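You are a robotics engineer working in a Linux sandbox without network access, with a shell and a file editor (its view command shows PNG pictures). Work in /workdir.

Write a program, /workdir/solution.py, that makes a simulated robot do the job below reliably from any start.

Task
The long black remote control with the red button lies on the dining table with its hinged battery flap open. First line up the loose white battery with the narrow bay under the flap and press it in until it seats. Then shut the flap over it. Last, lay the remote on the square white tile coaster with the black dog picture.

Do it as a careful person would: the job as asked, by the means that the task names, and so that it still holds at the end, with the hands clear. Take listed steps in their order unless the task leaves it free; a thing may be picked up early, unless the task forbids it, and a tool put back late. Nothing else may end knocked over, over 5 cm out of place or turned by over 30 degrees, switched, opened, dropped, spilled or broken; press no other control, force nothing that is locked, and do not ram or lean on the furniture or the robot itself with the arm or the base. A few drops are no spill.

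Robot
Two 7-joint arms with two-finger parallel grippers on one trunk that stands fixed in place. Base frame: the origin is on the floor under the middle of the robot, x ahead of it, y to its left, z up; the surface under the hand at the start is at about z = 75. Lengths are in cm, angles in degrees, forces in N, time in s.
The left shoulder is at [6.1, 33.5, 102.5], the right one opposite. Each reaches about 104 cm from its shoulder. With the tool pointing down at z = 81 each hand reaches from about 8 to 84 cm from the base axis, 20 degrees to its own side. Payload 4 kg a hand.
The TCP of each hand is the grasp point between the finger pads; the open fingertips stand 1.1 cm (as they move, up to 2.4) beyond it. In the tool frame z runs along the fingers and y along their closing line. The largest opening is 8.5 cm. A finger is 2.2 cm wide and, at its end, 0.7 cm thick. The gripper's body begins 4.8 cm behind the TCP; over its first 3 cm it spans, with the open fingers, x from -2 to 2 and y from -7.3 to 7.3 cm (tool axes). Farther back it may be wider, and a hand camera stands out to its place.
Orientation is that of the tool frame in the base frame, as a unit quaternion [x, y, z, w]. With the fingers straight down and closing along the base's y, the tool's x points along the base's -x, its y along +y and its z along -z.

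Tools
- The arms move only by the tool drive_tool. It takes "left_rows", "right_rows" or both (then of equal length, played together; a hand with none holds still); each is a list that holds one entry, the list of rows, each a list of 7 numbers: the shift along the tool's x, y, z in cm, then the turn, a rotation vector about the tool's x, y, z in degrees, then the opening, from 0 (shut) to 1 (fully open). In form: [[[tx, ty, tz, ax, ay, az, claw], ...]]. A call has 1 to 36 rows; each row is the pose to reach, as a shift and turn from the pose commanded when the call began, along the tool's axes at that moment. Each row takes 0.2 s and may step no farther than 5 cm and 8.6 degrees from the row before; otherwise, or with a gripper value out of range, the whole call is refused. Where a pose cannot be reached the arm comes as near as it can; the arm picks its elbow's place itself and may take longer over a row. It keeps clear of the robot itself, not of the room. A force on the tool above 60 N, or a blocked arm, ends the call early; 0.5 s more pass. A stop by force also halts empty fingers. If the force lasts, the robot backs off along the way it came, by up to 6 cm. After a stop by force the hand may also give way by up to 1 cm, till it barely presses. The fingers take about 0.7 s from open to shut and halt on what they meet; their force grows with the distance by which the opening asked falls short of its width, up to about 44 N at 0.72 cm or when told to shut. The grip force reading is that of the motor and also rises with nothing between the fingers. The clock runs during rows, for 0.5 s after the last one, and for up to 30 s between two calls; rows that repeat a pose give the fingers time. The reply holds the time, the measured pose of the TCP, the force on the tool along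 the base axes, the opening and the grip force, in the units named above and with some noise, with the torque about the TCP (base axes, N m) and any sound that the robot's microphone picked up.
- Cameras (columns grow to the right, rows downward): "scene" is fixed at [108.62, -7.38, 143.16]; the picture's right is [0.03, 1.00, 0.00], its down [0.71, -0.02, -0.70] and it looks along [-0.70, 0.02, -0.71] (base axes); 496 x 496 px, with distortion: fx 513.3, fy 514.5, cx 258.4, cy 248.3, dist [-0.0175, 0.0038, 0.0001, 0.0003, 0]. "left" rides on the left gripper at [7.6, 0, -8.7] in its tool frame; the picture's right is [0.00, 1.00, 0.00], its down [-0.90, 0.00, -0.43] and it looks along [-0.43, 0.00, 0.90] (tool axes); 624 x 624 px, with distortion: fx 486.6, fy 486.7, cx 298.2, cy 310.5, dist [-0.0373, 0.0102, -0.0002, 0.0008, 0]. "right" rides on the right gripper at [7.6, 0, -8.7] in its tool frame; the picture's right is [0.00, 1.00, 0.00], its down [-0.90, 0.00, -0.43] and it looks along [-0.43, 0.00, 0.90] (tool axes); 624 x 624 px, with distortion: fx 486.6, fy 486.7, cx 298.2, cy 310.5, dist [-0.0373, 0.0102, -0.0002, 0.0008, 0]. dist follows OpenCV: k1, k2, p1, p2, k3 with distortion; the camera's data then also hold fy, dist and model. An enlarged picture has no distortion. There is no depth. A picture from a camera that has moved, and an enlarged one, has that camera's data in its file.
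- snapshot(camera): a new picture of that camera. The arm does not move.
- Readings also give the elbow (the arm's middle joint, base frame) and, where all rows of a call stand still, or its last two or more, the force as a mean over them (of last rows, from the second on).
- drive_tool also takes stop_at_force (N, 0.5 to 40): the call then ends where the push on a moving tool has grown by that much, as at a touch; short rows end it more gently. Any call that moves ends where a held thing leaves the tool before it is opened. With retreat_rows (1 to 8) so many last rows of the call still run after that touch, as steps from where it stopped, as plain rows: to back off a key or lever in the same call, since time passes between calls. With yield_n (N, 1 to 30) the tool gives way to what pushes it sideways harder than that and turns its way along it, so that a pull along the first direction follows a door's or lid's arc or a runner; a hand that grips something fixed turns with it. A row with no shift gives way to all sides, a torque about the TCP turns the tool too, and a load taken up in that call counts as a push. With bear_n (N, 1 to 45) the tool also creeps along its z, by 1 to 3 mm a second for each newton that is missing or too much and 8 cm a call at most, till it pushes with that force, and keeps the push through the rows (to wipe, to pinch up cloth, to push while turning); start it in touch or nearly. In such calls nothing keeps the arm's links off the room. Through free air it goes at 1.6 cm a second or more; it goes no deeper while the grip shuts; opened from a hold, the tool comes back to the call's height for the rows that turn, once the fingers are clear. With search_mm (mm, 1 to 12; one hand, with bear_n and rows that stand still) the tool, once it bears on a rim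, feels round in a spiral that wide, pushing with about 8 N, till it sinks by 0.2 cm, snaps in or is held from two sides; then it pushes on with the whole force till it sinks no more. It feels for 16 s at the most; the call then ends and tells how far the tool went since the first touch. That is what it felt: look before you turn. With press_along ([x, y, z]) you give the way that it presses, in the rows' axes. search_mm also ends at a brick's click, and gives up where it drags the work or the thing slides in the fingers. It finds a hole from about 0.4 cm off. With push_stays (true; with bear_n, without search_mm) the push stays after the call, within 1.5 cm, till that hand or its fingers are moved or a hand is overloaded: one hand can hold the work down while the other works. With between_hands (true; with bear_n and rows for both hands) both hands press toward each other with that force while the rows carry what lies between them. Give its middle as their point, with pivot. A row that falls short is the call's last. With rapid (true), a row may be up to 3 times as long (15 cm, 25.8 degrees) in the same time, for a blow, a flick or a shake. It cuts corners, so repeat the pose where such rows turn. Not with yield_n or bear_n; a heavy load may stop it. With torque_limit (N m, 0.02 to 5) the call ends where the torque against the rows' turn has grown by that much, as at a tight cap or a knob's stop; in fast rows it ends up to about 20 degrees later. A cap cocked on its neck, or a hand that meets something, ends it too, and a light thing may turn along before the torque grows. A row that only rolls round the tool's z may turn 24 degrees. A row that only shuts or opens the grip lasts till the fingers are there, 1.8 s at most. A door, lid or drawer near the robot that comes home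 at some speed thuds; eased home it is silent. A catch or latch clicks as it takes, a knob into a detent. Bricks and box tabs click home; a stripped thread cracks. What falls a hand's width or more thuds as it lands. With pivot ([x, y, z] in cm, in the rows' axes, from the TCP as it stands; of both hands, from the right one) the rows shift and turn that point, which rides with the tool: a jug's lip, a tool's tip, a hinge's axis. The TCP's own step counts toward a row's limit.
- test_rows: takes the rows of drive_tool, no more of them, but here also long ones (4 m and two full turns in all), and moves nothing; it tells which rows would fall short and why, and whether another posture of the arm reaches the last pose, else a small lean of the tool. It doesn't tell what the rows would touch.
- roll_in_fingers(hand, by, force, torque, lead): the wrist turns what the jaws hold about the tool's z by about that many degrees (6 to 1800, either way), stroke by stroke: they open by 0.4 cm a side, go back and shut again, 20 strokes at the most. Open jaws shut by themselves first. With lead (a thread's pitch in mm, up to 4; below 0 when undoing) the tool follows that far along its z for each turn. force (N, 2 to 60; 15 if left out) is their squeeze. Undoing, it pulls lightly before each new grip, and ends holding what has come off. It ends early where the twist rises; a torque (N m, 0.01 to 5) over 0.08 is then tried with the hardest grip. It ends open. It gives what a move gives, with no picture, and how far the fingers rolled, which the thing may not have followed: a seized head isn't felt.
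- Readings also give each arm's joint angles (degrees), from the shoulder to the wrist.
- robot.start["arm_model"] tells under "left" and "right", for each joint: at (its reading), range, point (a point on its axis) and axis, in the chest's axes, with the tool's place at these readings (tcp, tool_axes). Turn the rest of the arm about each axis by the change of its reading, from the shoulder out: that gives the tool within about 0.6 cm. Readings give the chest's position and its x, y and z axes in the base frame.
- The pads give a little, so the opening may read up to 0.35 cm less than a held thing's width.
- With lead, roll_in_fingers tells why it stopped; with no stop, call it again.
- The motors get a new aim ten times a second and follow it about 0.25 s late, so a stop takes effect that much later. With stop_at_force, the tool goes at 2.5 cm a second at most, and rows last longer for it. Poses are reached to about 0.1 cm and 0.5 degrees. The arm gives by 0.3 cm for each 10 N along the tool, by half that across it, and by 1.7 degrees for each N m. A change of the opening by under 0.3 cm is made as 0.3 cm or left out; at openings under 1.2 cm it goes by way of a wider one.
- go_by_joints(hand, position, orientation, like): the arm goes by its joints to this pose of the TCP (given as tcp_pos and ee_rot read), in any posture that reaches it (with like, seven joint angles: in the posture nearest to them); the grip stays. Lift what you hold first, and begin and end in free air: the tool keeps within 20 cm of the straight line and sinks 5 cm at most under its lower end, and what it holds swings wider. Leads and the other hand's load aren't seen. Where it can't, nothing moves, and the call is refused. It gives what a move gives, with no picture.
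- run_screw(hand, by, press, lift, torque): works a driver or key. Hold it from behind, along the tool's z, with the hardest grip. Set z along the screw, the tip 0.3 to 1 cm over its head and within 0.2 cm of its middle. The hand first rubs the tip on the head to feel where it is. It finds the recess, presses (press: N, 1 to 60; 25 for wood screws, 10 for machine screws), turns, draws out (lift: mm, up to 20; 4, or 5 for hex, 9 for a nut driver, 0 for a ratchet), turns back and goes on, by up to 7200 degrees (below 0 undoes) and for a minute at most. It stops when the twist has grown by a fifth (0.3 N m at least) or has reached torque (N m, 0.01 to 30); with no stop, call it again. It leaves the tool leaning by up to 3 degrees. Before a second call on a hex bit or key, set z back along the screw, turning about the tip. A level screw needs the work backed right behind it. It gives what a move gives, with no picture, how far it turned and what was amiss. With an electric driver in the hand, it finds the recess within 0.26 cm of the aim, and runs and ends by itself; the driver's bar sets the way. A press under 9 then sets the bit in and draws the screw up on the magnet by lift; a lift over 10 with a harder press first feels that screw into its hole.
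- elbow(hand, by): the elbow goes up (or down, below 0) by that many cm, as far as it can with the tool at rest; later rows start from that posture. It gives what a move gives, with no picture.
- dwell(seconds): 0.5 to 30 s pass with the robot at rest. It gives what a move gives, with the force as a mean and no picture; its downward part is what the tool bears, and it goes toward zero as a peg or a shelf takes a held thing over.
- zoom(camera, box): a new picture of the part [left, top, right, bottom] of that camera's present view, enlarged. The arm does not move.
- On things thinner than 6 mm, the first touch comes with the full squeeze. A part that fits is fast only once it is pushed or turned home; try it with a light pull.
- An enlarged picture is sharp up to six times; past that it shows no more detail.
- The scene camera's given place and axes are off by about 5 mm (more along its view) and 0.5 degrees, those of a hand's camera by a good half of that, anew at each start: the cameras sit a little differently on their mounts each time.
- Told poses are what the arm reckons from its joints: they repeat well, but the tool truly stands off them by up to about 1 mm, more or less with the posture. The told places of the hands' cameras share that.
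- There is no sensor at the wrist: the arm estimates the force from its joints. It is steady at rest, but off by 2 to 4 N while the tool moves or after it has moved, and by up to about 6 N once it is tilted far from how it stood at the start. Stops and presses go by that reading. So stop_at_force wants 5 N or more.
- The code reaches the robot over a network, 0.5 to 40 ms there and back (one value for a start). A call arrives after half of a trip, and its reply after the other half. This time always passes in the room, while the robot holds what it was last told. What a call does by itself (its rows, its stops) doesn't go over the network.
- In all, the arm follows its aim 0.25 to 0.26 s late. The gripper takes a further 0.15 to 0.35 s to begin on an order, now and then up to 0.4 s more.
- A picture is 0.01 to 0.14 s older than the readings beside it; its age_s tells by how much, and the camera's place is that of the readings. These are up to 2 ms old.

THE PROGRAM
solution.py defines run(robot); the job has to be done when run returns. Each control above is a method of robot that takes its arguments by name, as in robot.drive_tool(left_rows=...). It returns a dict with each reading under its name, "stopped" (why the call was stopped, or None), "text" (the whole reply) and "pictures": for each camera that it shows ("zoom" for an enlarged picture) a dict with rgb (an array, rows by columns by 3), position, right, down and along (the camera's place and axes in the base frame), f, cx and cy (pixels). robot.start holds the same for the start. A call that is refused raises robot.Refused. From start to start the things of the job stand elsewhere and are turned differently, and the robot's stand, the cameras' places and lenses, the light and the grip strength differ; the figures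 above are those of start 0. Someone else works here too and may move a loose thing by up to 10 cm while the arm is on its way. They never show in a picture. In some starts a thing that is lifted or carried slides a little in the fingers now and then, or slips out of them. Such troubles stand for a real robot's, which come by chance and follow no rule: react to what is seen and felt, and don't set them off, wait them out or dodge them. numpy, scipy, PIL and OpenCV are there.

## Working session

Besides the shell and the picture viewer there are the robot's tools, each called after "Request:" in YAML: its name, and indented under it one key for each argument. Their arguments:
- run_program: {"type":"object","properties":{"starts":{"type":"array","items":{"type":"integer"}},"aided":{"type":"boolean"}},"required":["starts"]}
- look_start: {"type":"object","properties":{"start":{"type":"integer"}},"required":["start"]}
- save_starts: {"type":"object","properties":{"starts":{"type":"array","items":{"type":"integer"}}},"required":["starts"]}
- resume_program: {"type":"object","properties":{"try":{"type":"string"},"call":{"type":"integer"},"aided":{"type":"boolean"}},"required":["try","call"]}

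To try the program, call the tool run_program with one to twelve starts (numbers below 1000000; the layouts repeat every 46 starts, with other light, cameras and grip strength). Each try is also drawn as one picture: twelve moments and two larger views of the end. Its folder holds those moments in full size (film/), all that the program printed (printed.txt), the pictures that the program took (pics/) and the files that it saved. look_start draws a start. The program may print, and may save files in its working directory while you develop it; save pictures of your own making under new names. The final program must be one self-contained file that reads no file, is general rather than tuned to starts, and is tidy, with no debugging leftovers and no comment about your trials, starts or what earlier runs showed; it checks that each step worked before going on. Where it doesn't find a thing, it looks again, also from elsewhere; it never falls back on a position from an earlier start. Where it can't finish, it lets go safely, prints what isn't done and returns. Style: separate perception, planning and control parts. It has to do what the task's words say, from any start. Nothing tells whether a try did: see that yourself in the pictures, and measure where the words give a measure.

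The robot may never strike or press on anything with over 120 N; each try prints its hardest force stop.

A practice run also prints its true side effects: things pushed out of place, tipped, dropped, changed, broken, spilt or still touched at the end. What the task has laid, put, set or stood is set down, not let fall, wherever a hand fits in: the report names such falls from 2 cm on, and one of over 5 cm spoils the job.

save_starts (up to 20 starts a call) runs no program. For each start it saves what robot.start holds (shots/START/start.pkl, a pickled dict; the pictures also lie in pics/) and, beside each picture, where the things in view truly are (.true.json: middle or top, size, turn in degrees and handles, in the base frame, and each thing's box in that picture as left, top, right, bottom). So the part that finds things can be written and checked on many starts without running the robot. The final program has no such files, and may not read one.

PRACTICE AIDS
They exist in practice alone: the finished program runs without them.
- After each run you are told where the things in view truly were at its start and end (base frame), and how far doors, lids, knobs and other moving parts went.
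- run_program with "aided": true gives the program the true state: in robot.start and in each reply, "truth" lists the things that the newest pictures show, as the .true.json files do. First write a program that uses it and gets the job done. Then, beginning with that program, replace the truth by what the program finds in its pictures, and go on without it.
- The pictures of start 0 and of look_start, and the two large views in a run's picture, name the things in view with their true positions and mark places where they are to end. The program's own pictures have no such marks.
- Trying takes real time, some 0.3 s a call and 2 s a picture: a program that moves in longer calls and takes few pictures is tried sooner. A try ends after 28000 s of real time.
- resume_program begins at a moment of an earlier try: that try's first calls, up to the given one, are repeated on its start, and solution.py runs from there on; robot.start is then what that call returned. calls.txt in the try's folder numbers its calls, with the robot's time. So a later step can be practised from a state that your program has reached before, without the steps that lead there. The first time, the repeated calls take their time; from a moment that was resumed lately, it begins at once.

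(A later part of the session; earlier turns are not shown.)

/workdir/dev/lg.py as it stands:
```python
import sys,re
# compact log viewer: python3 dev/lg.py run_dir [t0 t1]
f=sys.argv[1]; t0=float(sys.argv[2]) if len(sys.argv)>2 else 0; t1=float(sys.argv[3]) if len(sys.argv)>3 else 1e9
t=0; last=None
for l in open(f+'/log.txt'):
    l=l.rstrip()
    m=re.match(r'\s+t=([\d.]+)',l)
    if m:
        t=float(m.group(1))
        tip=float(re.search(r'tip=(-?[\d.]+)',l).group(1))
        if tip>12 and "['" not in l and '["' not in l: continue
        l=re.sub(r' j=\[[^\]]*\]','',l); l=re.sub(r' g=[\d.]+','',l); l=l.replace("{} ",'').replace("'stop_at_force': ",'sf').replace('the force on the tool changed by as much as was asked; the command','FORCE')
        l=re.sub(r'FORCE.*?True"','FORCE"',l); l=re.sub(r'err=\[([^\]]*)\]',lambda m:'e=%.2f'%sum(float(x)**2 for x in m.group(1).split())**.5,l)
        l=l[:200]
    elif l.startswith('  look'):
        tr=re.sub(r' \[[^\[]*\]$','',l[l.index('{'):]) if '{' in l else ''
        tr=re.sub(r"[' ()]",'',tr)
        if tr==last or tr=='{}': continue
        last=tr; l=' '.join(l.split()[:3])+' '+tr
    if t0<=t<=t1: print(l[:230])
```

Request:
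run_program:
  starts: [3,8,12,13,26,29,37,41]
  aided: true

```text
start 3: the program ran to its end; ended at 297 s after 129 calls; force stops 0; side effects: none; picture: runs/016_start3/film.png
truly, at the start (base frame, cm): remote control middle [91.6, -1.7, 76.0], turned -150.0 degrees; remote control battery flap middle [90.1, 0.8, 80.2], turned to 118.0 degrees (shut 0.0, open 125.0); tile coaster middle [60.5, -34.4, 75.4], turned 86.0 degrees; battery middle [73.1, 20.0, 75.7], turned 180.0 degrees
truly, at the end (base frame, cm): remote control middle [60.7, -34.7, 76.8], turned 170.0 degrees; remote control battery flap middle [61.9, -27.7, 77.6], turned to -0.0 degrees (shut 0.0, open 125.0); tile coaster middle [60.5, -34.4, 75.4], turned 86.0 degrees; remote control channel up button middle [58.8, -35.2, 78.0], slid to -0.0 (shut 0.0, open 0.2); remote control power button middle [59.6, -40.8, 78.0], slid to -0.0 (shut 0.0, open 0.2); remote control channel down button middle [62.3, -35.8, 78.0], slid to -0.0 (shut 0.0, open 0.2); battery middle [61.8, -28.4, 76.9], turned 170.0 degrees
truly, parts that move: remote control battery flap turns from 0 (shut) to 125 (open) degrees: 118 at the start, -0 to 119.4 on the way, -0 at the end; front charger bay slides from 0 (shut) to 0 (open) mm: -0 at the start, -0 to -0 on the way, -0 at the end; back charger bay slides from 0 (shut) to 0 (open) mm: -0 at the start, -0 to -0 on the way, -0 at the end; lighter switch slides from 0 (shut) to 10 (open) mm: 0 at the start, 0 to 0 on the way, 0 at the end; remote control channel up button slides from 0 (shut) to 2 (open) mm: -0 at the start, -0 to -0 on the way, -0 at the end; remote control channel down button slides from 0 (shut) to 2 (open) mm: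 -0 at the start, -0 to -0 on the way, -0 at the end; remote control power button slides from 0 (shut) to 2 (open) mm: -0 at the start, -0 to -0 on the way, -0 at the end; battery tester test button slides from 0 (shut) to 2 (open) mm: -0 at the start, -0 to -0 on the way, -0 at the end
Moving the remote control with the right hand.
Putting the battery into the bay with the left hand.
Shutting the flap with the right hand.
Laying the remote control on the coaster with the right hand.
Done: the battery is seated, the flap is shut and the remote control lies on the coaster.

start 8: the program ran to its end; ended at 121 s after 55 calls; force stops 0; side effects: none; picture: runs/016_start8/film.png
truly, at the start (base frame, cm): remote control middle [93.8, -7.9, 76.0], turned -103.0 degrees; remote control battery flap middle [91.0, -7.3, 80.2], turned to 118.0 degrees (shut 0.0, open 125.0); tile coaster middle [64.4, -18.2, 75.4], turned 54.0 degrees; battery middle [68.1, 15.0, 75.7], turned 180.0 degrees; candle lid middle [90.0, -25.0, 85.2], turned 180.0 degrees
truly, at the end (base frame, cm): remote control middle [59.2, 3.0, 76.0], turned -164.0 degrees; remote control battery flap middle [58.4, 5.7, 80.2], turned to 119.3 degrees (shut 0.0, open 125.0); tile coaster middle [64.4, -18.2, 75.4], turned 54.0 degrees; battery middle [68.1, 15.0, 75.7], turned 180.0 degrees; candle lid middle [90.0, -25.0, 85.2], turned 180.0 degrees; remote control channel down button middle [61.1, 2.7, 77.2], slid to -0.0 (shut 0.0, open 0.2); remote control power button middle [60.9, -3.0, 77.2], slid to -0.0 (shut 0.0, open 0.2); remote control channel up button middle [57.7, 1.7, 77.2], slid to -0.0 (shut 0.0, open 0.2)
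truly, parts that move: remote control battery flap turns from 0 (shut) to 125 (open) degrees: 118 at the start, 118 to 119.4 on the way, 119.3 at the end; battery tester test button slides from 0 (shut) to 2 (open) mm: -0 at the start, -0 to -0 on the way, -0 at the end; front charger bay slides from 0 (shut) to 0 (open) mm: -0 at the start, -0 to -0 on the way, -0 at the end; back charger bay slides from 0 (shut) to 0 (open) mm: -0 at the start, -0 to -0 on the way, -0 at the end; lighter switch slides from 0 (shut) to 10 (open) mm: 0 at the start, 0 to 0 on the way, 0 at the end; remote control channel down button slides from 0 (shut) to 2 (open) mm: -0 at the start, -0 to -0 on the way, -0 at the end; remote control channel up button slides from 0 (shut) to 2 (open) mm: -0 at the start, -0 to -0 on the way, -0 at the end; remote control power button slides from 0 (shut) to 2 (open) mm: -0 at the start, -0 to -0 on the way, -0 at the end
Moving the remote control with the left hand.
Trouble: row 1 steps farther than a row can; nothing moved.
Trouble: the left hand did not get to its place.
Not done: seat the battery; shut the flap; lay the remote control on the coaster

start 12: the program ran to its end; ended at 1045 s after 478 calls; force stops 0; side effects: none; picture: runs/016_start12/film.png
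truly, at the start (base frame, cm): remote control middle [57.0, 14.0, 76.0], turned 40.0 degrees; remote control battery flap middle [58.8, 11.8, 80.2], turned to 118.0 degrees (shut 0.0, open 125.0); tile coaster middle [56.6, -5.3, 75.4], turned -151.0 degrees; remote control power button middle [52.9, 18.8, 77.2], slid to -0.0 (shut 0.0, open 0.2); battery middle [68.1, 25.0, 75.7], turned 180.0 degrees; remote control channel up button middle [57.8, 15.8, 77.2], slid to -0.0 (shut 0.0, open 0.2); remote control channel down button middle [55.0, 13.5, 77.2], slid to -0.0 (shut 0.0, open 0.2); candle lid middle [90.0, -15.0, 85.2], turned 180.0 degrees; jar candle middle [90.0, -15.0, 80.0], turned 180.0 degrees; candle snuffer middle [90.8, 41.0, 76.6], turned -90.0 degrees
truly, at the end (base frame, cm): remote control middle [63.0, 25.1, 76.0], turned 15.0 degrees; remote control battery flap middle [63.7, 22.4, 80.2], turned to 119.2 degrees (shut 0.0, open 125.0); tile coaster middle [56.6, -5.3, 75.4], turned -151.0 degrees; remote control power button middle [61.4, 31.1, 77.2], slid to -0.0 (shut 0.0, open 0.2); remote control channel down button middle [61.1, 25.5, 77.2], slid to -0.0 (shut 0.0, open 0.2); remote control channel up button middle [64.5, 26.4, 77.2], slid to -0.0 (shut 0.0, open 0.2); front charger bay middle [88.8, 26.7, 78.6], slid to -0.0 (shut 0.0, open 0.0); battery charger middle [88.0, 24.2, 76.5], turned -180.0 degrees; back charger bay middle [88.8, 22.5, 78.6], slid to -0.0 (shut 0.0, open 0.0); arc lighter middle [93.3, 35.0, 75.7], turned -90.0 degrees; lighter switch middle [91.2, 35.0, 76.7], slid to 0.0 (shut 0.0, open 1.0); candle snuffer middle [90.8, 41.0, 76.6], turned -90.0 degrees; battery tester test button middle [79.6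, 63.0, 77.2], slid to -0.0 (shut 0.0, open 0.2); battery tester middle [83.0, 63.0, 76.6], turned -90.0 degrees
truly, parts that move: remote control battery flap turns from 0 (shut) to 125 (open) degrees: 118 at the start, 118 to 119.2 on the way, 119.2 at the end; remote control power button slides from 0 (shut) to 2 (open) mm: -0 at the start, -0 to -0 on the way, -0 at the end; remote control channel up button slides from 0 (shut) to 2 (open) mm: -0 at the start, -0 to -0 on the way, -0 at the end; remote control channel down button slides from 0 (shut) to 2 (open) mm: -0 at the start, -0 to 1 on the way, -0 at the end; front charger bay slides from 0 (shut) to 0 (open) mm: -0 at the start, -0 to -0 on the way, -0 at the end; battery tester test button slides from 0 (shut) to 2 (open) mm: -0 at the start, -0 to -0 on the way, -0 at the end; back charger bay slides from 0 (shut) to 0 (open) mm: -0 at the start, -0 to -0 on the way, -0 at the end; lighter switch slides from 0 (shut) to 10 (open) mm: 0 at the start, 0 to 0 on the way, 0 at the end
Putting the battery into the bay with the left hand.
Trouble: the thing slipped out of the fingers.
Moving the remote control with the left hand.
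Putting the battery into the bay with the left hand.
Trouble: the remote control is not where it was.
Putting the battery into the bay with the left hand.
Trouble: the remote control is not where it was.
Putting the battery into the bay with the left hand.
Trouble: the remote control is not where it was.
Putting the battery into the bay with the left hand.
Trouble: the thing slipped out of the fingers.
Trouble: the battery is not where it was.
Trouble: the battery is not where it was.
Putting the battery into the bay with the left hand.
Trouble: the remote control is not where it was.
Putting the battery into the bay with the left hand.
Trouble: the remote control is not where it was.
Putting the battery into the bay with the left hand.
Trouble: the remote control is not where it was.
Putting the battery into the bay with the left hand.
Trouble: the thing slipped out of the fingers.
Moving the remote control with the left hand.
Moving the remote control with the left hand.
Trouble: the hand was stopped while carrying.
Moving the remote control with the left hand.
Trouble: the hand was stopped while carrying.
Moving the remote control with the left hand.
Not done: seat the battery; shut the flap; lay the remote control on the coaster

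start 13: the program ran to its end; ended at 398 s after 175 calls; force stops 0; side effects: none; picture: runs/016_start13/film.png
truly, at the start (base frame, cm): remote control middle [91.8, -1.3, 76.0], turned 43.0 degrees; remote control battery flap middle [93.7, -3.4, 80.2], turned to 118.0 degrees (shut 0.0, open 125.0); tile coaster middle [60.0, -28.1, 75.4], turned 21.0 degrees; battery middle [68.1, 20.0, 75.7], turned 180.0 degrees; front charger bay middle [88.8, 21.7, 78.6], slid to -0.0 (shut 0.0, open 0.0); back charger bay middle [88.8, 17.5, 78.6], slid to -0.0 (shut 0.0, open 0.0); battery charger middle [88.0, 19.2, 76.5], turned -180.0 degrees
truly, at the end (base frame, cm): remote control middle [59.9, -28.0, 76.8], turned 160.0 degrees; remote control battery flap middle [62.3, -21.4, 77.6], turned to -0.0 degrees (shut 0.0, open 125.0); tile coaster middle [60.0, -28.1, 75.4], turned 21.0 degrees; remote control power button middle [57.7, -33.9, 78.0], slid to -0.0 (shut 0.0, open 0.2); remote control channel up button middle [57.9, -28.2, 78.0], slid to -0.0 (shut 0.0, open 0.2); remote control channel down button middle [61.3, -29.5, 78.0], slid to -0.0 (shut 0.0, open 0.2); battery middle [62.1, -22.1, 76.9], turned 159.0 degrees; candle lid middle [90.0, -20.0, 85.2], turned 180.0 degrees; battery tester middle [83.0, 58.0, 76.6], turned -90.0 degrees
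truly, parts that move: remote control battery flap turns from 0 (shut) to 125 (open) degrees: 118 at the start, -0 to 122.4 on the way, -0 at the end; front charger bay slides from 0 (shut) to 0 (open) mm: -0 at the start, -0 to -0 on the way, -0 at the end; back charger bay slides from 0 (shut) to 0 (open) mm: -0 at the start, -0 to -0 on the way, -0 at the end; lighter switch slides from 0 (shut) to 10 (open) mm: 0 at the start, 0 to 0 on the way, 0 at the end; remote control power button slides from 0 (shut) to 2 (open) mm: -0 at the start, -0 to -0 on the way, -0 at the end; remote control channel down button slides from 0 (shut) to 2 (open) mm: -0 at the start, -0 to -0 on the way, -0 at the end; remote control channel up button slides from 0 (shut) to 2 (open) mm: -0 at the start, -0 to -0 on the way, -0 at the end; battery tester test button slides from 0 (shut) to 2 (open) mm: -0 at the start, -0 to -0 on the way, -0 at the end
Moving the remote control with the left hand.
Trouble: the thing slipped out of the fingers.
Moving the remote control with the left hand.
Trouble: the thing slipped out of the fingers.
Moving the remote control with the right hand.
Putting the battery into the bay with the left hand.
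Shutting the flap with the left hand.
Laying the remote control on the coaster with the right hand.
Done: the battery is seated, the flap is shut and the remote control lies on the coaster.

start 26: the program ran to its end; ended at 295 s after 129 calls; force stops 0; side effects: none; picture: runs/016_start26/film.png
truly, at the start (base frame, cm): remote control middle [89.7, -2.3, 76.0], turned -8.0 degrees; remote control battery flap middle [89.3, -5.1, 80.2], turned to 118.0 degrees (shut 0.0, open 125.0); tile coaster middle [59.4, -31.5, 75.4], turned -88.0 degrees; battery middle [68.1, 20.0, 75.7], turned 180.0 degrees; back charger bay middle [88.8, 17.5, 78.6], slid to -0.0 (shut 0.0, open 0.0); front charger bay middle [88.8, 21.7, 78.6], slid to -0.0 (shut 0.0, open 0.0); battery charger middle [88.0, 19.2, 76.5], turned -180.0 degrees; candle lid middle [90.0, -20.0, 85.2], turned 180.0 degrees
truly, at the end (base frame, cm): remote control middle [59.7, -31.4, 76.8], turned -90.0 degrees; remote control battery flap middle [52.6, -31.4, 77.6], turned to -0.0 degrees (shut 0.0, open 125.0); tile coaster middle [59.4, -31.5, 75.4], turned -88.0 degrees; remote control channel up button middle [60.5, -33.2, 78.0], slid to -0.0 (shut 0.0, open 0.2); battery middle [53.3, -31.3, 76.9], turned -90.0 degrees; remote control channel down button middle [60.5, -29.6, 78.0], slid to -0.0 (shut 0.0, open 0.2); remote control power button middle [65.9, -31.4, 78.0], slid to -0.0 (shut 0.0, open 0.2); candle lid middle [90.0, -20.0, 85.2], turned 180.0 degrees
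truly, parts that move: remote control battery flap turns from 0 (shut) to 125 (open) degrees: 118 at the start, -0 to 124 on the way, -0 at the end; back charger bay slides from 0 (shut) to 0 (open) mm: -0 at the start, -0 to -0 on the way, -0 at the end; front charger bay slides from 0 (shut) to 0 (open) mm: -0 at the start, -0 to -0 on the way, -0 at the end; lighter switch slides from 0 (shut) to 10 (open) mm: 0 at the start, 0 to 0 on the way, 0 at the end; remote control power button slides from 0 (shut) to 2 (open) mm: -0 at the start, -0 to -0 on the way, -0 at the end; remote control channel down button slides from 0 (shut) to 2 (open) mm: -0 at the start, -0 to -0 on the way, -0 at the end; remote control channel up button slides from 0 (shut) to 2 (open) mm: -0 at the start, -0 to -0 on the way, -0 at the end
Moving the remote control with the left hand.
Putting the battery into the bay with the left hand.
Shutting the flap with the left hand.
Laying the remote control on the coaster with the right hand.
Done: the battery is seated, the flap is shut and the remote control lies on the coaster.

start 29: the program ran to its end; ended at 429 s after 188 calls; force stops 0; side effects: none; picture: runs/016_start29/film.png
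truly, at the start (base frame, cm): remote control middle [69.0, -9.8, 76.0], turned 55.0 degrees; remote control battery flap middle [71.3, -11.4, 80.2], turned to 118.0 degrees (shut 0.0, open 125.0); tile coaster middle [64.2, -33.9, 75.4], turned -157.0 degrees; battery middle [73.1, 15.0, 75.7], turned 180.0 degrees; remote control power button middle [63.9, -6.2, 77.2], slid to -0.0 (shut 0.0, open 0.2); remote control channel up button middle [69.3, -7.8, 77.2], slid to -0.0 (shut 0.0, open 0.2); remote control channel down button middle [67.3, -10.7, 77.2], slid to -0.0 (shut 0.0, open 0.2)
truly, at the end (base frame, cm): remote control middle [64.3, -34.4, 76.8], turned 170.0 degrees; remote control battery flap middle [65.5, -27.4, 77.6], turned to -0.0 degrees (shut 0.0, open 125.0); tile coaster middle [64.2, -33.9, 75.4], turned -157.0 degrees; remote control channel up button middle [62.4, -34.9, 78.0], slid to -0.0 (shut 0.0, open 0.2); remote control power button middle [63.2, -40.6, 78.0], slid to -0.0 (shut 0.0, open 0.2); remote control channel down button middle [65.9, -35.6, 78.0], slid to -0.0 (shut 0.0, open 0.2); battery middle [65.5, -28.2, 76.9], turned 168.0 degrees; battery tester test button middle [84.6, 53.0, 77.2], slid to -0.0 (shut 0.0, open 0.2)
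truly, parts that move: remote control battery flap turns from 0 (shut) to 125 (open) degrees: 118 at the start, -0 to 121.5 on the way, -0 at the end; remote control power button slides from 0 (shut) to 2 (open) mm: -0 at the start, -0 to -0 on the way, -0 at the end; remote control channel up button slides from 0 (shut) to 2 (open) mm: -0 at the start, -0 to -0 on the way, -0 at the end; remote control channel down button slides from 0 (shut) to 2 (open) mm: -0 at the start, -0 to -0 on the way, -0 at the end; battery tester test button slides from 0 (shut) to 2 (open) mm: -0 at the start, -0 to -0 on the way, -0 at the end; front charger bay slides from 0 (shut) to 0 (open) mm: -0 at the start, -0 to -0 on the way, -0 at the end; back charger bay slides from 0 (shut) to 0 (open) mm: -0 at the start, -0 to -0 on the way, -0 at the end; lighter switch slides from 0 (shut) to 10 (open) mm: 0 at the start, 0 to 0 on the way, 0 at the end
Moving the remote control with the right hand.
Trouble: the hand was stopped while carrying.
Moving the remote control with the right hand.
Putting the battery into the bay with the left hand.
Trouble: the thing slipped out of the fingers.
Putting the battery into the bay with the left hand.
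Shutting the flap with the right hand.
Laying the remote control on the coaster with the right hand.
Done: the battery is seated, the flap is shut and the remote control lies on the coaster.

start 37: the program ran to its end; ended at 419 s after 188 calls; force stops 0; side effects: none; picture: runs/016_start37/film.png
truly, at the start (base frame, cm): remote control middle [91.7, -9.8, 76.0], turned 52.0 degrees; remote control battery flap middle [94.0, -11.5, 80.2], turned to 118.0 degrees (shut 0.0, open 125.0); tile coaster middle [63.0, -12.5, 75.4], turned 107.0 degrees; battery middle [68.1, 15.0, 75.7], turned 180.0 degrees
truly, at the end (base frame, cm): remote control middle [63.2, -12.8, 76.8], turned 150.0 degrees; remote control battery flap middle [66.7, -6.7, 77.6], turned to -0.0 degrees (shut 0.0, open 125.0); tile coaster middle [63.0, -12.5, 75.4], turned 107.0 degrees; remote control power button middle [60.0, -18.3, 78.0], slid to -0.0 (shut 0.0, open 0.2); remote control channel down button middle [64.3, -14.5, 78.0], slid to -0.0 (shut 0.0, open 0.2); remote control channel up button middle [61.2, -12.7, 78.0], slid to -0.0 (shut 0.0, open 0.2); battery tester test button middle [79.6, 53.0, 77.2], slid to -0.0 (shut 0.0, open 0.2); candle lid middle [90.0, -25.0, 85.2], turned 180.0 degrees; battery middle [66.4, -7.4, 76.9], turned 149.0 degrees; battery tester middle [83.0, 53.0, 76.6], turned -90.0 degrees
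truly, parts that move: remote control battery flap turns from 0 (shut) to 125 (open) degrees: 118 at the start, -0 to 120.4 on the way, -0 at the end; battery tester test button slides from 0 (shut) to 2 (open) mm: -0 at the start, -0 to -0 on the way, -0 at the end; front charger bay slides from 0 (shut) to 0 (open) mm: -0 at the start, -0 to -0 on the way, -0 at the end; back charger bay slides from 0 (shut) to 0 (open) mm: -0 at the start, -0 to -0 on the way, -0 at the end; lighter switch slides from 0 (shut) to 10 (open) mm: 0 at the start, 0 to 0 on the way, 0 at the end; remote control power button slides from 0 (shut) to 2 (open) mm: -0 at the start, -0 to -0 on the way, -0 at the end; remote control channel up button slides from 0 (shut) to 2 (open) mm: -0 at the start, -0 to -0 on the way, -0 at the end; remote control channel down button slides from 0 (shut) to 2 (open) mm: -0 at the start, -0 to -0 on the way, -0 at the end
Moving the remote control with the left hand.
Moving the remote control with the left hand.
Trouble: the hand was stopped while carrying.
Moving the remote control with the left hand.
Putting the battery into the bay with the left hand.
Shutting the flap with the left hand.
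Laying the remote control on the coaster with the right hand.
Done: the battery is seated, the flap is shut and the remote control lies on the coaster.

start 41: the program ran to its end; ended at 1033 s after 453 calls; force stops 0; side effects: none; picture: runs/016_start41/film.png
truly, at the start (base frame, cm): remote control middle [86.6, -0.5, 76.0], turned 0.0 degrees; remote control battery flap middle [86.6, -3.4, 80.2], turned to 118.0 degrees (shut 0.0, open 125.0); tile coaster middle [57.1, -3.0, 75.4], turned -20.0 degrees; battery middle [68.1, 15.0, 75.7], turned -180.0 degrees; candle lid middle [90.0, -25.0, 85.2], turned -180.0 degrees; jar candle middle [90.0, -25.0, 80.0], turned -180.0 degrees; front charger bay middle [88.8, 16.7, 78.6], slid to -0.0 (shut 0.0, open 0.0)
truly, at the end (base frame, cm): remote control middle [86.6, -0.5, 76.0], turned 0.0 degrees; remote control battery flap middle [86.6, -3.4, 80.2], turned to 118.0 degrees (shut 0.0, open 125.0); tile coaster middle [57.1, -3.0, 75.4], turned -20.0 degrees; battery middle [67.0, 17.0, 75.7], turned -180.0 degrees; front charger bay middle [88.8, 16.7, 78.6], slid to -0.0 (shut 0.0, open 0.0); battery charger middle [88.0, 14.2, 76.5], turned -180.0 degrees; back charger bay middle [88.8, 12.5, 78.6], slid to -0.0 (shut 0.0, open 0.0); remote control power button middle [86.6, 5.7, 77.2], slid to -0.0 (shut 0.0, open 0.2); remote control channel down button middle [84.8, 0.3, 77.2], slid to -0.0 (shut 0.0, open 0.2); arc lighter middle [93.3, 25.0, 75.7], turned -90.0 degrees; lighter switch middle [91.2, 25.0, 76.7], slid to 0.0 (shut 0.0, open 1.0); candle snuffer middle [90.8, 31.0, 76.6], turned -90.0 degrees; remote control channel up button middle [88.4, 0.3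, 77.2], slid to -0.0 (shut 0.0, open 0.2); battery tester middle [83.0, 53.0, 76.6], turned -90.0 degrees; pillar candle middle [107.0, 20.0, 77.6], turned 180.0 degrees; candle lid middle [90.0, -25.0, 85.2], turned -180.0 degrees
truly, parts that move: remote control battery flap turns from 0 (shut) to 125 (open) degrees: 118 at the start, 118 to 118 on the way, 118 at the end; front charger bay slides from 0 (shut) to 0 (open) mm: -0 at the start, -0 to -0 on the way, -0 at the end; battery tester test button slides from 0 (shut) to 2 (open) mm: -0 at the start, -0 to -0 on the way, -0 at the end; back charger bay slides from 0 (shut) to 0 (open) mm: -0 at the start, -0 to -0 on the way, -0 at the end; remote control power button slides from 0 (shut) to 2 (open) mm: -0 at the start, -0 to -0 on the way, -0 at the end; remote control channel down button slides from 0 (shut) to 2 (open) mm: -0 at the start, -0 to -0 on the way, -0 at the end; remote control channel up button slides from 0 (shut) to 2 (open) mm: -0 at the start, -0 to -0 on the way, -0 at the end; lighter switch slides from 0 (shut) to 10 (open) mm: 0 at the start, 0 to 0 on the way, 0 at the end
Moving the battery with the left hand.
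Trouble: the thing slipped out of the fingers.
Moving the battery with the left hand.
Moving the battery with the left hand.
Moving the battery with the left hand.
Moving the battery with the left hand.
Trouble: the thing slipped out of the fingers.
Moving the battery with the left hand.
Moving the battery with the left hand.
Moving the battery with the left hand.
Moving the battery with the left hand.
Moving the battery with the left hand.
Moving the battery with the left hand.
Moving the battery with the left hand.
Trouble: the thing slipped out of the fingers.
Moving the battery with the left hand.
Moving the battery with the left hand.
Moving the battery with the left hand.
Moving the battery with the left hand.
Not done: seat the battery; shut the flap; lay the remote control on the coaster
```

```bash
cd /workdir; for s in 3 12; do stat -c '%y %n' runs/016_start$s/log.txt; done; grep -n "t=" runs/016_start8/log.txt | tail -22 | cut -c1-330; grep -h "test_rows\|refused" runs/016_start*/log.txt | cut -c1-420 | head -20
```

```text
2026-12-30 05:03:09.612254017 +0000 runs/016_start3/log.txt
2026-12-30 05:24:17.888944929 +0000 runs/016_start12/log.txt
25:  t=58.1 l n=10 {} p=[83.63, -5.89, 82.42] err=[-0.04 -0.01 -0.03] 0.2 F=[0.9, -0.2, 2.9] gap=8.52 g=0.1 tip=6.05 j=[44, 67, 26, 64, 21, 2, -52] 
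28:  t=59.9 l n=6 {} p=[87.1, -6.47, 79.56] err=[0.01 0.07 0.05] 0.3 F=[-1.6, -0.8, 3.2] gap=8.52 g=0.1 tip=3.19 j=[39, 73, 22, 52, 22, 7, -50] 
31:  t=63.1 l n=13 {'stop_at_force': 8} p=[90.22, -7.21, 77.11] err=[-0.01 -0.02 -0.05] 0.4 F=[-1.7, -1.1, 3.3] gap=8.52 g=0.0 tip=0.73 j=[35, 80, 16, 39, 22, 12, -46] 
32:  t=64.9 l n=2 {} p=[90.21, -7.22, 77.12] err=[-0.01 -0.01  0.01] 0.0 F=[-2.0, -1.7, 3.9] gap=7.2 g=27.6 tip=0.46 j=[35, 80, 16, 39, 22, 12, -46] 
33:  t=70.3 l n=24 {} p=[69.99, 1.25, 79.61] err=[-0.08 -0.11 -0.05] 0.2 F=[1.3, 0.7, 1.2] gap=7.2 g=28.0 tip=2.97 j=[12, 57, -2, 95, 61, -34, -29] 
34:  t=73.4 l n=13 {} p=[58.13, 6.51, 79.65] err=[ 0.05  0.06 -0.01] 0.4 F=[-0.3, -0.5, 2.3] gap=7.2 g=27.4 tip=3.01 j=[2, 54, -2, 104, 89, -50, -27] 
35:  t=78.2 l n=24 {'stop_at_force': 9} p=[58.19, 6.47, 77.1] err=[ 0.06 -0.04  0.71] 0.2 F=[-1.4, 2.4, 5.7] gap=7.2 g=27.7 tip=0.46 j=[2, 58, -1, 103, 87, -50, -24] ["stopped in row 21 (left hand): the force on the tool changed by as much as was asked; the commanded pose now lies on the row's line, as far along as the tool got"
36:  t=79.5 l n=2 {} p=[58.19, 6.47, 77.09] err=[ 0.    0.   -0.01] 0.3 F=[-1.1, 2.4, 5.1] gap=8.52 g=0.0 tip=0.73 j=[2, 58, -1, 103, 87, -50, -24] 
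37:  t=81.9 l n=9 {} p=[57.57, 8.84, 78.78] err=[ 0.02  0.02 -0.06] 0.0 F=[1.2, 1.0, 2.4] gap=8.52 g=0.1 tip=2.42 j=[0, 55, 0, 105, 90, -52, -25] 
38:  t=83.8 l n=7 {} p=[56.22, 13.52, 82.37] err=[-0.07 -0.02  0.08] 0.3 F=[0.3, 0.4, 3.4] gap=8.52 g=0.1 tip=6.00 j=[-5, 50, 2, 108, 97, -56, -27] 
39:  t=85.6 l n=6 {} p=[56.18, 13.52, 96.04] err=[-0.04  0.    0.04] 0.2 F=[-2.5, -0.5, 2.8] gap=8.52 g=0.1 tip=19.67 j=[-3, 33, 5, 105, 109, -61, -50] 
40:  t=91.0 l n=15 {} p=[54.95, 17.98, 114.91] err=[-0.05 -0.02 -0.09] 0.2 F=[0.5, 0.4, 0.5] gap=8.52 g=0.1 tip=38.54 j=[87, 44, 119, 98, 122, -71, -149] 
42:  t=93.5 l n=24 {} p=[54.6, 24.11, 111.6] err=[  0.52 -12.15   6.65] 87.0 F=[0.8, -1.1, 2.5] gap=8.52 g=0.1 tip=35.33 j=[54, 68, 137, 79, 108, -117, -175] ['left hand out of reach, approached as far as the arm can: row 9 (row 9: joint 6, 7 at its end (1 is at the shoulder); short by 0.9 cm and 7.0 degrees)']
44:  t=98.9 r n=24 {} p=[54.9, -19.72, 114.06] err=[-0.01  0.02  0.02] 0.4 F=[-0.6, -1.0, -0.1] gap=8.52 g=0.0 tip=37.71 j=[13, 8, -16, 90, 26, 59, -49] 
45:  t=100.4 r n=5 {} p=[54.99, -18.05, 115.01] err=[-0.01 -0.05  0.01] 0.3 F=[0.1, -1.1, 0.2] gap=8.52 g=0.1 tip=38.63 j=[11, 4, -17, 96, 24, 48, -38] 
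47:  t=102.8 r n=9 {} p=[66.01, -7.97, 107.94] err=[ 0.01  0.03 -0.06] 0.1 F=[-1.9, 0.7, 1.3] gap=8.52 g=0.1 tip=31.67 j=[12, 35, -23, 57, 17, 70, -12] 
49:  t=105.6 r n=11 {} p=[58.02, -31.99, 109.96] err=[ 0.02  0.01 -0.04] 0.3 F=[-0.5, -1.0, 0.9] gap=8.52 g=0.0 tip=33.71 j=[-5, 19, -13, 76, 10, 72, -23] 
51:  t=110.8 r n=23 {} p=[53.99, -37.97, 103.98] err=[-0.01  0.03 -0.02] 0.3 F=[1.0, -0.5, 2.3] gap=8.52 g=0.0 tip=27.71 j=[-15, 18, 6, 90, -25, 66, -101] 
53:  t=113.6 l n=11 {} p=[54.96, 18.0, 114.99] err=[-0.04  0.   -0.01] 0.4 F=[0.4, 1.8, 0.2] gap=8.52 g=0.0 tip=38.60 j=[74, 60, 133, 97, 106, -93, -141] 
55:  t=116.0 l n=9 {} p=[65.92, 7.98, 108.05] err=[-0.08 -0.02  0.05] 0.5 F=[0.5, 0.9, 0.6] gap=8.52 g=0.0 tip=31.76 j=[53, 60, 108, 60, 97, -102, -148] 
57:  t=118.8 l n=11 {} p=[58.02, 31.95, 110.07] err=[ 0.02 -0.05  0.07] 0.5 F=[2.3, 0.2, 2.2] gap=8.52 g=0.0 tip=33.82 j=[46, 55, 114, 78, 115, -104, -150] 
59:  t=120.6 l n=23 {} p=[57.06, 33.48, 108.51] err=[ 3.06 -4.52  4.51] 90.9 F=[3.0, 0.9, 3.7] gap=8.52 g=0.0 tip=32.34 j=[37, 61, 118, 70, 112, -117, -176] ['left hand out of reach, approached as far as the arm can: row 6 (row 6: joint 6, 7 at its end (1 is at the shoulder); short by 0.1 cm and 3.0 degrees)']
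   test_rows 17 left hand would fall short: row 15, 16, 17 (row 15: joint 7 at its end (1 is at the shoulder); short by 2.0 cm and 15.0 degrees; another posture of the arm reaches the last pose)
   refused plan left [[65.3, 37.1, 77.8], [65.3, 37.1, 80.8], [65.3, 33.2, 80.9], [65.2, 29.3, 80.9], [65.2, 29.3, 80.9], [63.7, 27.7, 78.1]] [4, 4, -22, -46, -46, -45]
   test_rows 17 left hand would fall short: row 15, 16, 17 (row 15: joint 7 at its end (1 is at the shoulder); short by 1.3 cm and 8.0 degrees; another posture of the arm reaches the last pose)
   refused plan left [[65.3, 37.1, 77.8], [65.3, 37.1, 80.8], [65.3, 32.8, 80.9], [65.3, 28.6, 80.9], [65.3, 28.6, 80.9], [63.9, 26.9, 78.1]] [4, 4, -19, -40, -40, -39]
```

```bash
cd /workdir && python3 dev/lg.py runs/016_start12 0 420 | grep -v '^  t=.*gap=[2-9].*tip=[0-9.]*$' | cut -c1-200
```

```text
look 3 left {ontrol:[57.0,14.0,76.0],40.0,0,yflap:118.0,oaster:[56.6,-5.3,75.4],-151.0,0,attery:[68.1,25.0,75.7],180.0,0}
    read_scene R[57.07, 13.78, 39.96, 117.18, 0.0] B[68.27, 24.75, -0.4, 0.0] C[56.72, -5.47, 28.93] views [3, 4, 5, 6, 7]
PLAN left ('look', 0, 8, 0, 0) None [[68.7, 24.7, 86.0]]
    refind_battery 9 B[68.12, 24.9, -0.14, 0.0] m0.97 s1.00
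    nub_contrast 0.083
## Putting the battery into the bay with the left hand.
PLAN left ('battery', 180, 0, 0) None [[68.1, 24.9, 77.8], [68.1, 24.9, 80.8], [71.2, 14.2, 80.9], [62.8, 6.9, 80.9], [62.8, 6.9, 80.9], [61.4, 8.6, 78.1]]
    refind_battery 10 B[68.05, 24.9, 179.69, 0.0] m0.97 s1.00
    refind_battery 11 B[68.02, 24.94, 179.8, 0.0] m0.97 s1.00
    nub_contrast 0.086
  t=63.2 l n=9 {sf6} p=[68.01, 25.0, 77.34] e=0.60 0.1 F=[-1.0, -1.0, 1.5] gap=2.75 tip=-0.02 ["stopped in row 7 (left hand): FORCEed pose now lies on the row's line, as far along as the tool got"]
  t=65.8 l n=2 p=[68.06, 24.92, 77.77] e=0.02 0.5 F=[-1.5, 0.3, -0.5] gap=1.4 tip=0.34
  t=70.8 l n=24 p=[70.88, 13.77, 80.96] e=0.14 0.7 F=[-1.3, -1.2, 0.9] gap=0.0 tip=3.47 ['stopped in row 23 (left hand): the held thing left the tool; the commanded pose is now the measured one']
## Trouble: the thing slipped out of the fingers.
  t=74.1 l n=14 {sf15} p=[71.59, 14.02, 86.88] e=0.07 0.1 F=[-1.3, 0.2, -0.7] gap=0.0 tip=9.39
look 12 left {ontrol:[57.0,14.0,76.0],40.0,0,yflap:118.0,oaster:[56.6,-5.3,75.4],-151.0,0,attery:[66.6,12.8,75.7],114.0,1}
    read_scene R[57.09, 13.79, 39.98, 117.23, 0.0] B[66.69, 12.61, 113.81, 0.0] C[56.7, -5.45, 28.96] views [12, 13, 14, 15, 16]
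PLAN left ('look', 0, 14, 180, 45) None [[61.4, 24.7, 83.2]]
    refind_battery 18 B[66.47, 12.74, 114.02, 0.0] m0.97 s1.00
    nub_contrast 1.808
## Moving the remote control with the left hand.
PLAN left ('body', 3.0, -90, 0) R[63.0, 31.0, 15.0, 117.23, 0.0] [[55.2, 16.1, 76.9], [55.2, 16.1, 79.4], [53.1, 27.2, 79.4], [62.2, 33.9, 79.4], [62.2, 33.9, 76.9]]
    refind_remote 19 R[57.02, 13.81, 40.04, 118.69, 0.0] m0.69 s0.79
    refind_remote 20 R[57.06, 13.86, 39.46, 118.25, 0.0] m0.67 s0.76
  t=150.9 l n=24 {sf9} p=[62.3, 33.88, 77.5] e=1.28 0.4 F=[-2.2, 0.3, 1.4] gap=7.2 tip=0.91 ["stopped in row 18 (left hand): FORCEed pose now lies on the row's line, as far along as the tool got"]
look 21 left {ontrol:[63.0,31.1,76.0],15.0,0,yflap:118.1,oaster:[56.6,-5.3,75.4],-151.0,0,attery:[66.6,12.8,75.7],114.0,1}
    read_scene R[63.14, 30.77, 15.09, 116.71, 0.0] B[66.68, 12.59, 113.39, 0.0] C[56.73, -5.47, 28.89] views [21, 22, 23, 24, 25]
## Putting the battery into the bay with the left hand.
PLAN left ('battery', 0, 0, 0) None [[66.5, 12.7, 77.8], [66.5, 12.7, 80.8], [66.0, 17.4, 80.9], [65.5, 22.1, 80.9], [65.5, 22.1, 80.9], [64.9, 24.2, 78.1]]
    refind_battery 26 B[66.62, 12.85, 114.22, 0.0] m0.97 s1.00
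    refind_battery 27 B[66.56, 12.89, 114.22, 0.0] m0.97 s1.00
    nub_contrast 1.663
  t=197.7 l n=9 {sf6} p=[66.62, 12.87, 77.36] e=0.59 0.0 F=[-2.5, -0.9, 1.0] gap=2.75 tip=-0.01 ["stopped in row 7 (left hand): FORCEed pose now lies on the row's line, as far along as the tool got"]
  t=200.1 l n=2 p=[66.49, 12.92, 77.75] e=0.02 0.4 F=[-0.7, -1.1, -0.8] gap=1.4 tip=0.32
  t=205.4 l n=24 p=[65.82, 19.57, 80.9] e=0.09 0.3 F=[0.1, -0.1, -0.6] gap=1.4 tip=3.26
  t=207.9 l n=10 p=[65.46, 22.13, 81.0] e=0.05 0.1 F=[0.1, -0.3, 0.0] gap=1.4 tip=3.30
look 28 left {ontrol:[63.0,31.1,76.0],15.0,0,yflap:118.1,oaster:[56.6,-5.3,75.4],-151.0,0,attery:[65.1,22.6,79.0],15.0,13}
    battery_in_hand [-0.18  0.    2.12] pitch 0.0 m0.98 s0.45
    refind_remote 28 R[62.74, 30.83, 17.41, 124.81, 0.0] m0.74 s0.37
  t=209.8 l n=4 {sf8} p=[64.96, 24.13, 80.12] e=0.07 0.1 F=[-0.2, -0.1, 1.0] gap=1.4 tip=2.42
look 29 left {ontrol:[63.0,31.1,76.0],15.0,0,yflap:118.1,oaster:[56.6,-5.3,75.4],-151.0,0,attery:[64.6,24.6,78.2],17.0,13}
    battery_in_hand [-0.18  0.    2.12] pitch 0.0 m0.98 s0.44
    refind_remote 29 R[62.68, 30.88, 17.18, 127.48, 0.0] m0.62 s0.40
  t=215.7 l n=24 {sf12} p=[66.29, 15.29, 80.94] e=0.13 0.3 F=[-1.4, -0.4, -1.3] gap=1.4 tip=3.43
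  t=218.0 l n=9 {sf12} p=[66.44, 12.79, 80.72] e=0.12 0.5 F=[-1.2, -0.2, -0.1] gap=1.4 tip=3.29
## Trouble: the remote control is not where it was.
  t=223.3 l n=24 {sf9} p=[66.5, 12.75, 77.75] e=0.34 0.3 F=[-1.8, 0.9, 4.4] gap=1.4 tip=0.32
  t=224.6 l n=24 {sf9} p=[66.5, 12.76, 77.74] e=3.62 0.1 F=[0.3, -0.6, 0.7] gap=1.4 tip=0.32 ["stopped in row 4 (left hand): FORCEed pose now lies on the row's line, as far along as the tool got"]
look 30 left {ontrol:[63.0,31.1,76.0],15.0,0,yflap:118.1,oaster:[56.6,-5.3,75.4],-151.0,0,attery:[66.1,12.4,75.7],114.0,43}
    read_scene R[63.1, 30.8, 15.03, 116.94, 0.0] B[66.14, 12.17, 113.89, 0.0] C[56.73, -5.45, 28.93] views [30, 31, 32, 33, 34]
## Putting the battery into the bay with the left hand.
PLAN left ('battery', 0, 0, 0) None [[66.5, 12.7, 77.8], [66.5, 12.7, 80.8], [65.9, 17.4, 80.9], [65.4, 22.1, 80.9], [65.4, 22.1, 80.9], [64.9, 24.3, 78.1]]
    refind_battery 35 B[66.08, 12.47, 113.94, 0.0] m0.97 s1.00
    refind_battery 36 B[66.06, 12.48, 114.08, 0.0] m0.97 s1.00
    nub_contrast 1.592
  t=272.6 l n=9 {sf6} p=[66.1, 12.47, 77.34] e=0.59 0.1 F=[-0.6, -0.3, 1.7] gap=2.84 tip=-0.01 ["stopped in row 7 (left hand): FORCEed pose now lies on the row's line, as far along as the tool got"]
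  t=275.0 l n=2 p=[66.06, 12.48, 77.79] e=0.01 0.0 F=[-0.9, -0.7, 0.1] gap=1.4 tip=0.37
  t=280.3 l n=24 p=[65.67, 19.64, 80.93] e=0.05 0.6 F=[-1.5, -0.6, -0.2] gap=1.4 tip=3.30
  t=282.9 l n=10 p=[65.41, 22.08, 80.94] e=0.07 0.6 F=[-0.2, -0.8, 0.8] gap=1.4 tip=3.24
look 37 left {ontrol:[63.0,31.1,76.0],15.0,0,yflap:118.1,oaster:[56.6,-5.3,75.4],-151.0,0,attery:[65.2,22.6,78.9],15.0,27}
    battery_in_hand [-0.05  0.    2.12] pitch -0.0 m0.98 s0.45
    refind_remote 37 R[62.7, 30.85, 17.18, 124.77, 0.0] m0.68 s0.37
  t=284.8 l n=4 {sf8} p=[64.82, 24.14, 80.15] e=0.02 0.3 F=[0.1, -0.9, 0.3] gap=1.4 tip=2.45
look 38 left {ontrol:[63.0,31.1,76.0],15.0,0,yflap:118.1,oaster:[56.6,-5.3,75.4],-151.0,0,attery:[64.6,24.6,78.1],17.0,27}
    battery_in_hand [-0.04  0.    2.12] pitch -0.0 m0.95 s0.45
    refind_remote 38 R[62.7, 30.89, 17.11, 129.05, 0.0] m0.65 s0.42
  t=290.7 l n=24 {sf12} p=[66.25, 15.28, 80.93] e=0.10 0.2 F=[-1.0, 0.2, -0.2] gap=1.4 tip=3.42
  t=293.0 l n=9 {sf12} p=[66.45, 12.79, 80.86] e=0.07 0.5 F=[-0.7, -0.1, 0.6] gap=1.4 tip=3.44
## Trouble: the remote control is not where it was.
  t=298.3 l n=24 {sf9} p=[66.49, 12.78, 77.81] e=0.25 0.3 F=[-1.4, -0.7, 5.6] gap=1.4 tip=0.39
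  t=299.8 l n=24 {sf9} p=[66.52, 12.8, 77.74] e=3.48 0.5 F=[-1.7, 0.0, 1.2] gap=1.4 tip=0.31 ["stopped in row 5 (left hand): FORCEed pose now lies on the row's line, as far along as the tool got"]
look 39 left {ontrol:[63.0,31.1,76.0],15.0,0,yflap:118.1,oaster:[56.6,-5.3,75.4],-151.0,0,attery:[66.7,12.7,75.7],114.0,24}
    read_scene R[63.11, 30.78, 15.04, 117.0, 0.0] B[66.78, 12.52, 113.27, 0.0] C[56.72, -5.45, 28.96] views [39, 40, 41, 42, 43]
## Putting the battery into the bay with the left hand.
PLAN left ('battery', 0, 0, 0) None [[66.5, 12.7, 77.8], [66.5, 12.7, 80.8], [65.9, 17.4, 80.9], [65.4, 22.1, 80.9], [65.4, 22.1, 80.9], [64.9, 24.3, 78.1]]
    refind_battery 44 B[66.72, 12.82, 114.28, 0.0] m0.97 s1.00
    refind_battery 45 B[66.65, 12.8, 114.4, 0.0] m0.97 s1.00
    nub_contrast 1.727
  t=348.3 l n=9 {sf6} p=[66.72, 12.76, 77.35] e=0.50 0.0 F=[-1.1, 0.0, 0.8] gap=2.84 tip=-0.00 ["stopped in row 8 (left hand): FORCEed pose now lies on the row's line, as far along as the tool got"]
  t=351.0 l n=2 p=[66.69, 12.85, 77.75] e=0.00 0.0 F=[-1.4, -0.4, 0.5] gap=1.4 tip=0.33
  t=356.3 l n=24 p=[65.7, 19.54, 80.94] e=0.07 0.2 F=[-0.7, -1.2, -0.4] gap=1.4 tip=3.30
  t=358.8 l n=10 p=[65.41, 22.14, 80.97] e=0.03 0.6 F=[-0.8, -0.7, 0.4] gap=1.4 tip=3.28
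look 46 left {ontrol:[63.0,31.1,76.0],15.0,0,yflap:118.1,oaster:[56.6,-5.3,75.4],-151.0,0,attery:[65.2,22.6,79.0],15.0,8}
    battery_in_hand [-0.06  0.    2.12] pitch 0.0 m0.98 s0.44
    refind_remote 46 R[62.71, 30.86, 17.45, 125.03, 0.0] m0.67 s0.37
  t=360.7 l n=4 {sf8} p=[64.89, 24.16, 80.18] e=0.03 0.6 F=[-0.1, -0.9, 0.8] gap=1.4 tip=2.48
look 47 left {ontrol:[63.0,31.1,76.0],15.0,0,yflap:118.1,oaster:[56.6,-5.3,75.4],-151.0,0,attery:[64.7,24.7,78.2],17.0,7}
    battery_in_hand [-0.07  0.    2.12] pitch 0.0 m0.95 s0.45
    refind_remote 47 R[62.68, 30.9, 17.09, 128.06, 0.0] m0.57 s0.42
  t=366.6 l n=24 {sf12} p=[66.25, 15.3, 80.79] e=0.09 0.3 F=[-1.1, -0.2, -0.3] gap=1.4 tip=3.28
  t=368.9 l n=9 {sf12} p=[66.46, 12.72, 80.84] e=0.03 0.3 F=[-0.8, -0.9, 0.2] gap=1.4 tip=3.41
## Trouble: the remote control is not where it was.
  t=374.2 l n=24 {sf9} p=[66.47, 12.68, 77.73] e=0.19 0.0 F=[-1.6, 0.0, 2.5] gap=1.4 tip=0.30
  t=375.5 l n=24 {sf9} p=[66.48, 12.69, 77.73] e=3.49 0.1 F=[-1.0, 0.3, -0.5] gap=1.4 tip=0.30 ["stopped in row 4 (left hand): FORCEed pose now lies on the row's line, as far along as the tool got"]
look 48 left {ontrol:[63.0,31.1,76.0],15.0,0,yflap:118.1,oaster:[56.6,-5.3,75.4],-151.0,0,attery:[66.6,12.7,75.7],114.0,9}
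    read_scene R[63.12, 30.8, 15.07, 116.86, 0.0] B[66.74, 12.55, 112.98, 0.0] C[56.69, -5.44, 28.9] views [48, 49, 50, 51, 52]
## Putting the battery into the bay with the left hand.
PLAN left ('battery', 0, 0, 0) None [[66.5, 12.7, 77.8], [66.5, 12.7, 80.8], [66.0, 17.4, 80.9], [65.4, 22.1, 80.9], [65.4, 22.1, 80.9], [64.9, 24.3, 78.1]]
    refind_battery 53 B[66.65, 12.8, 113.82, 0.0] m0.97 s1.00
    refind_battery 54 B[66.64, 12.79, 113.93, 0.0] m0.97 s1.00
    nub_contrast 1.672
```

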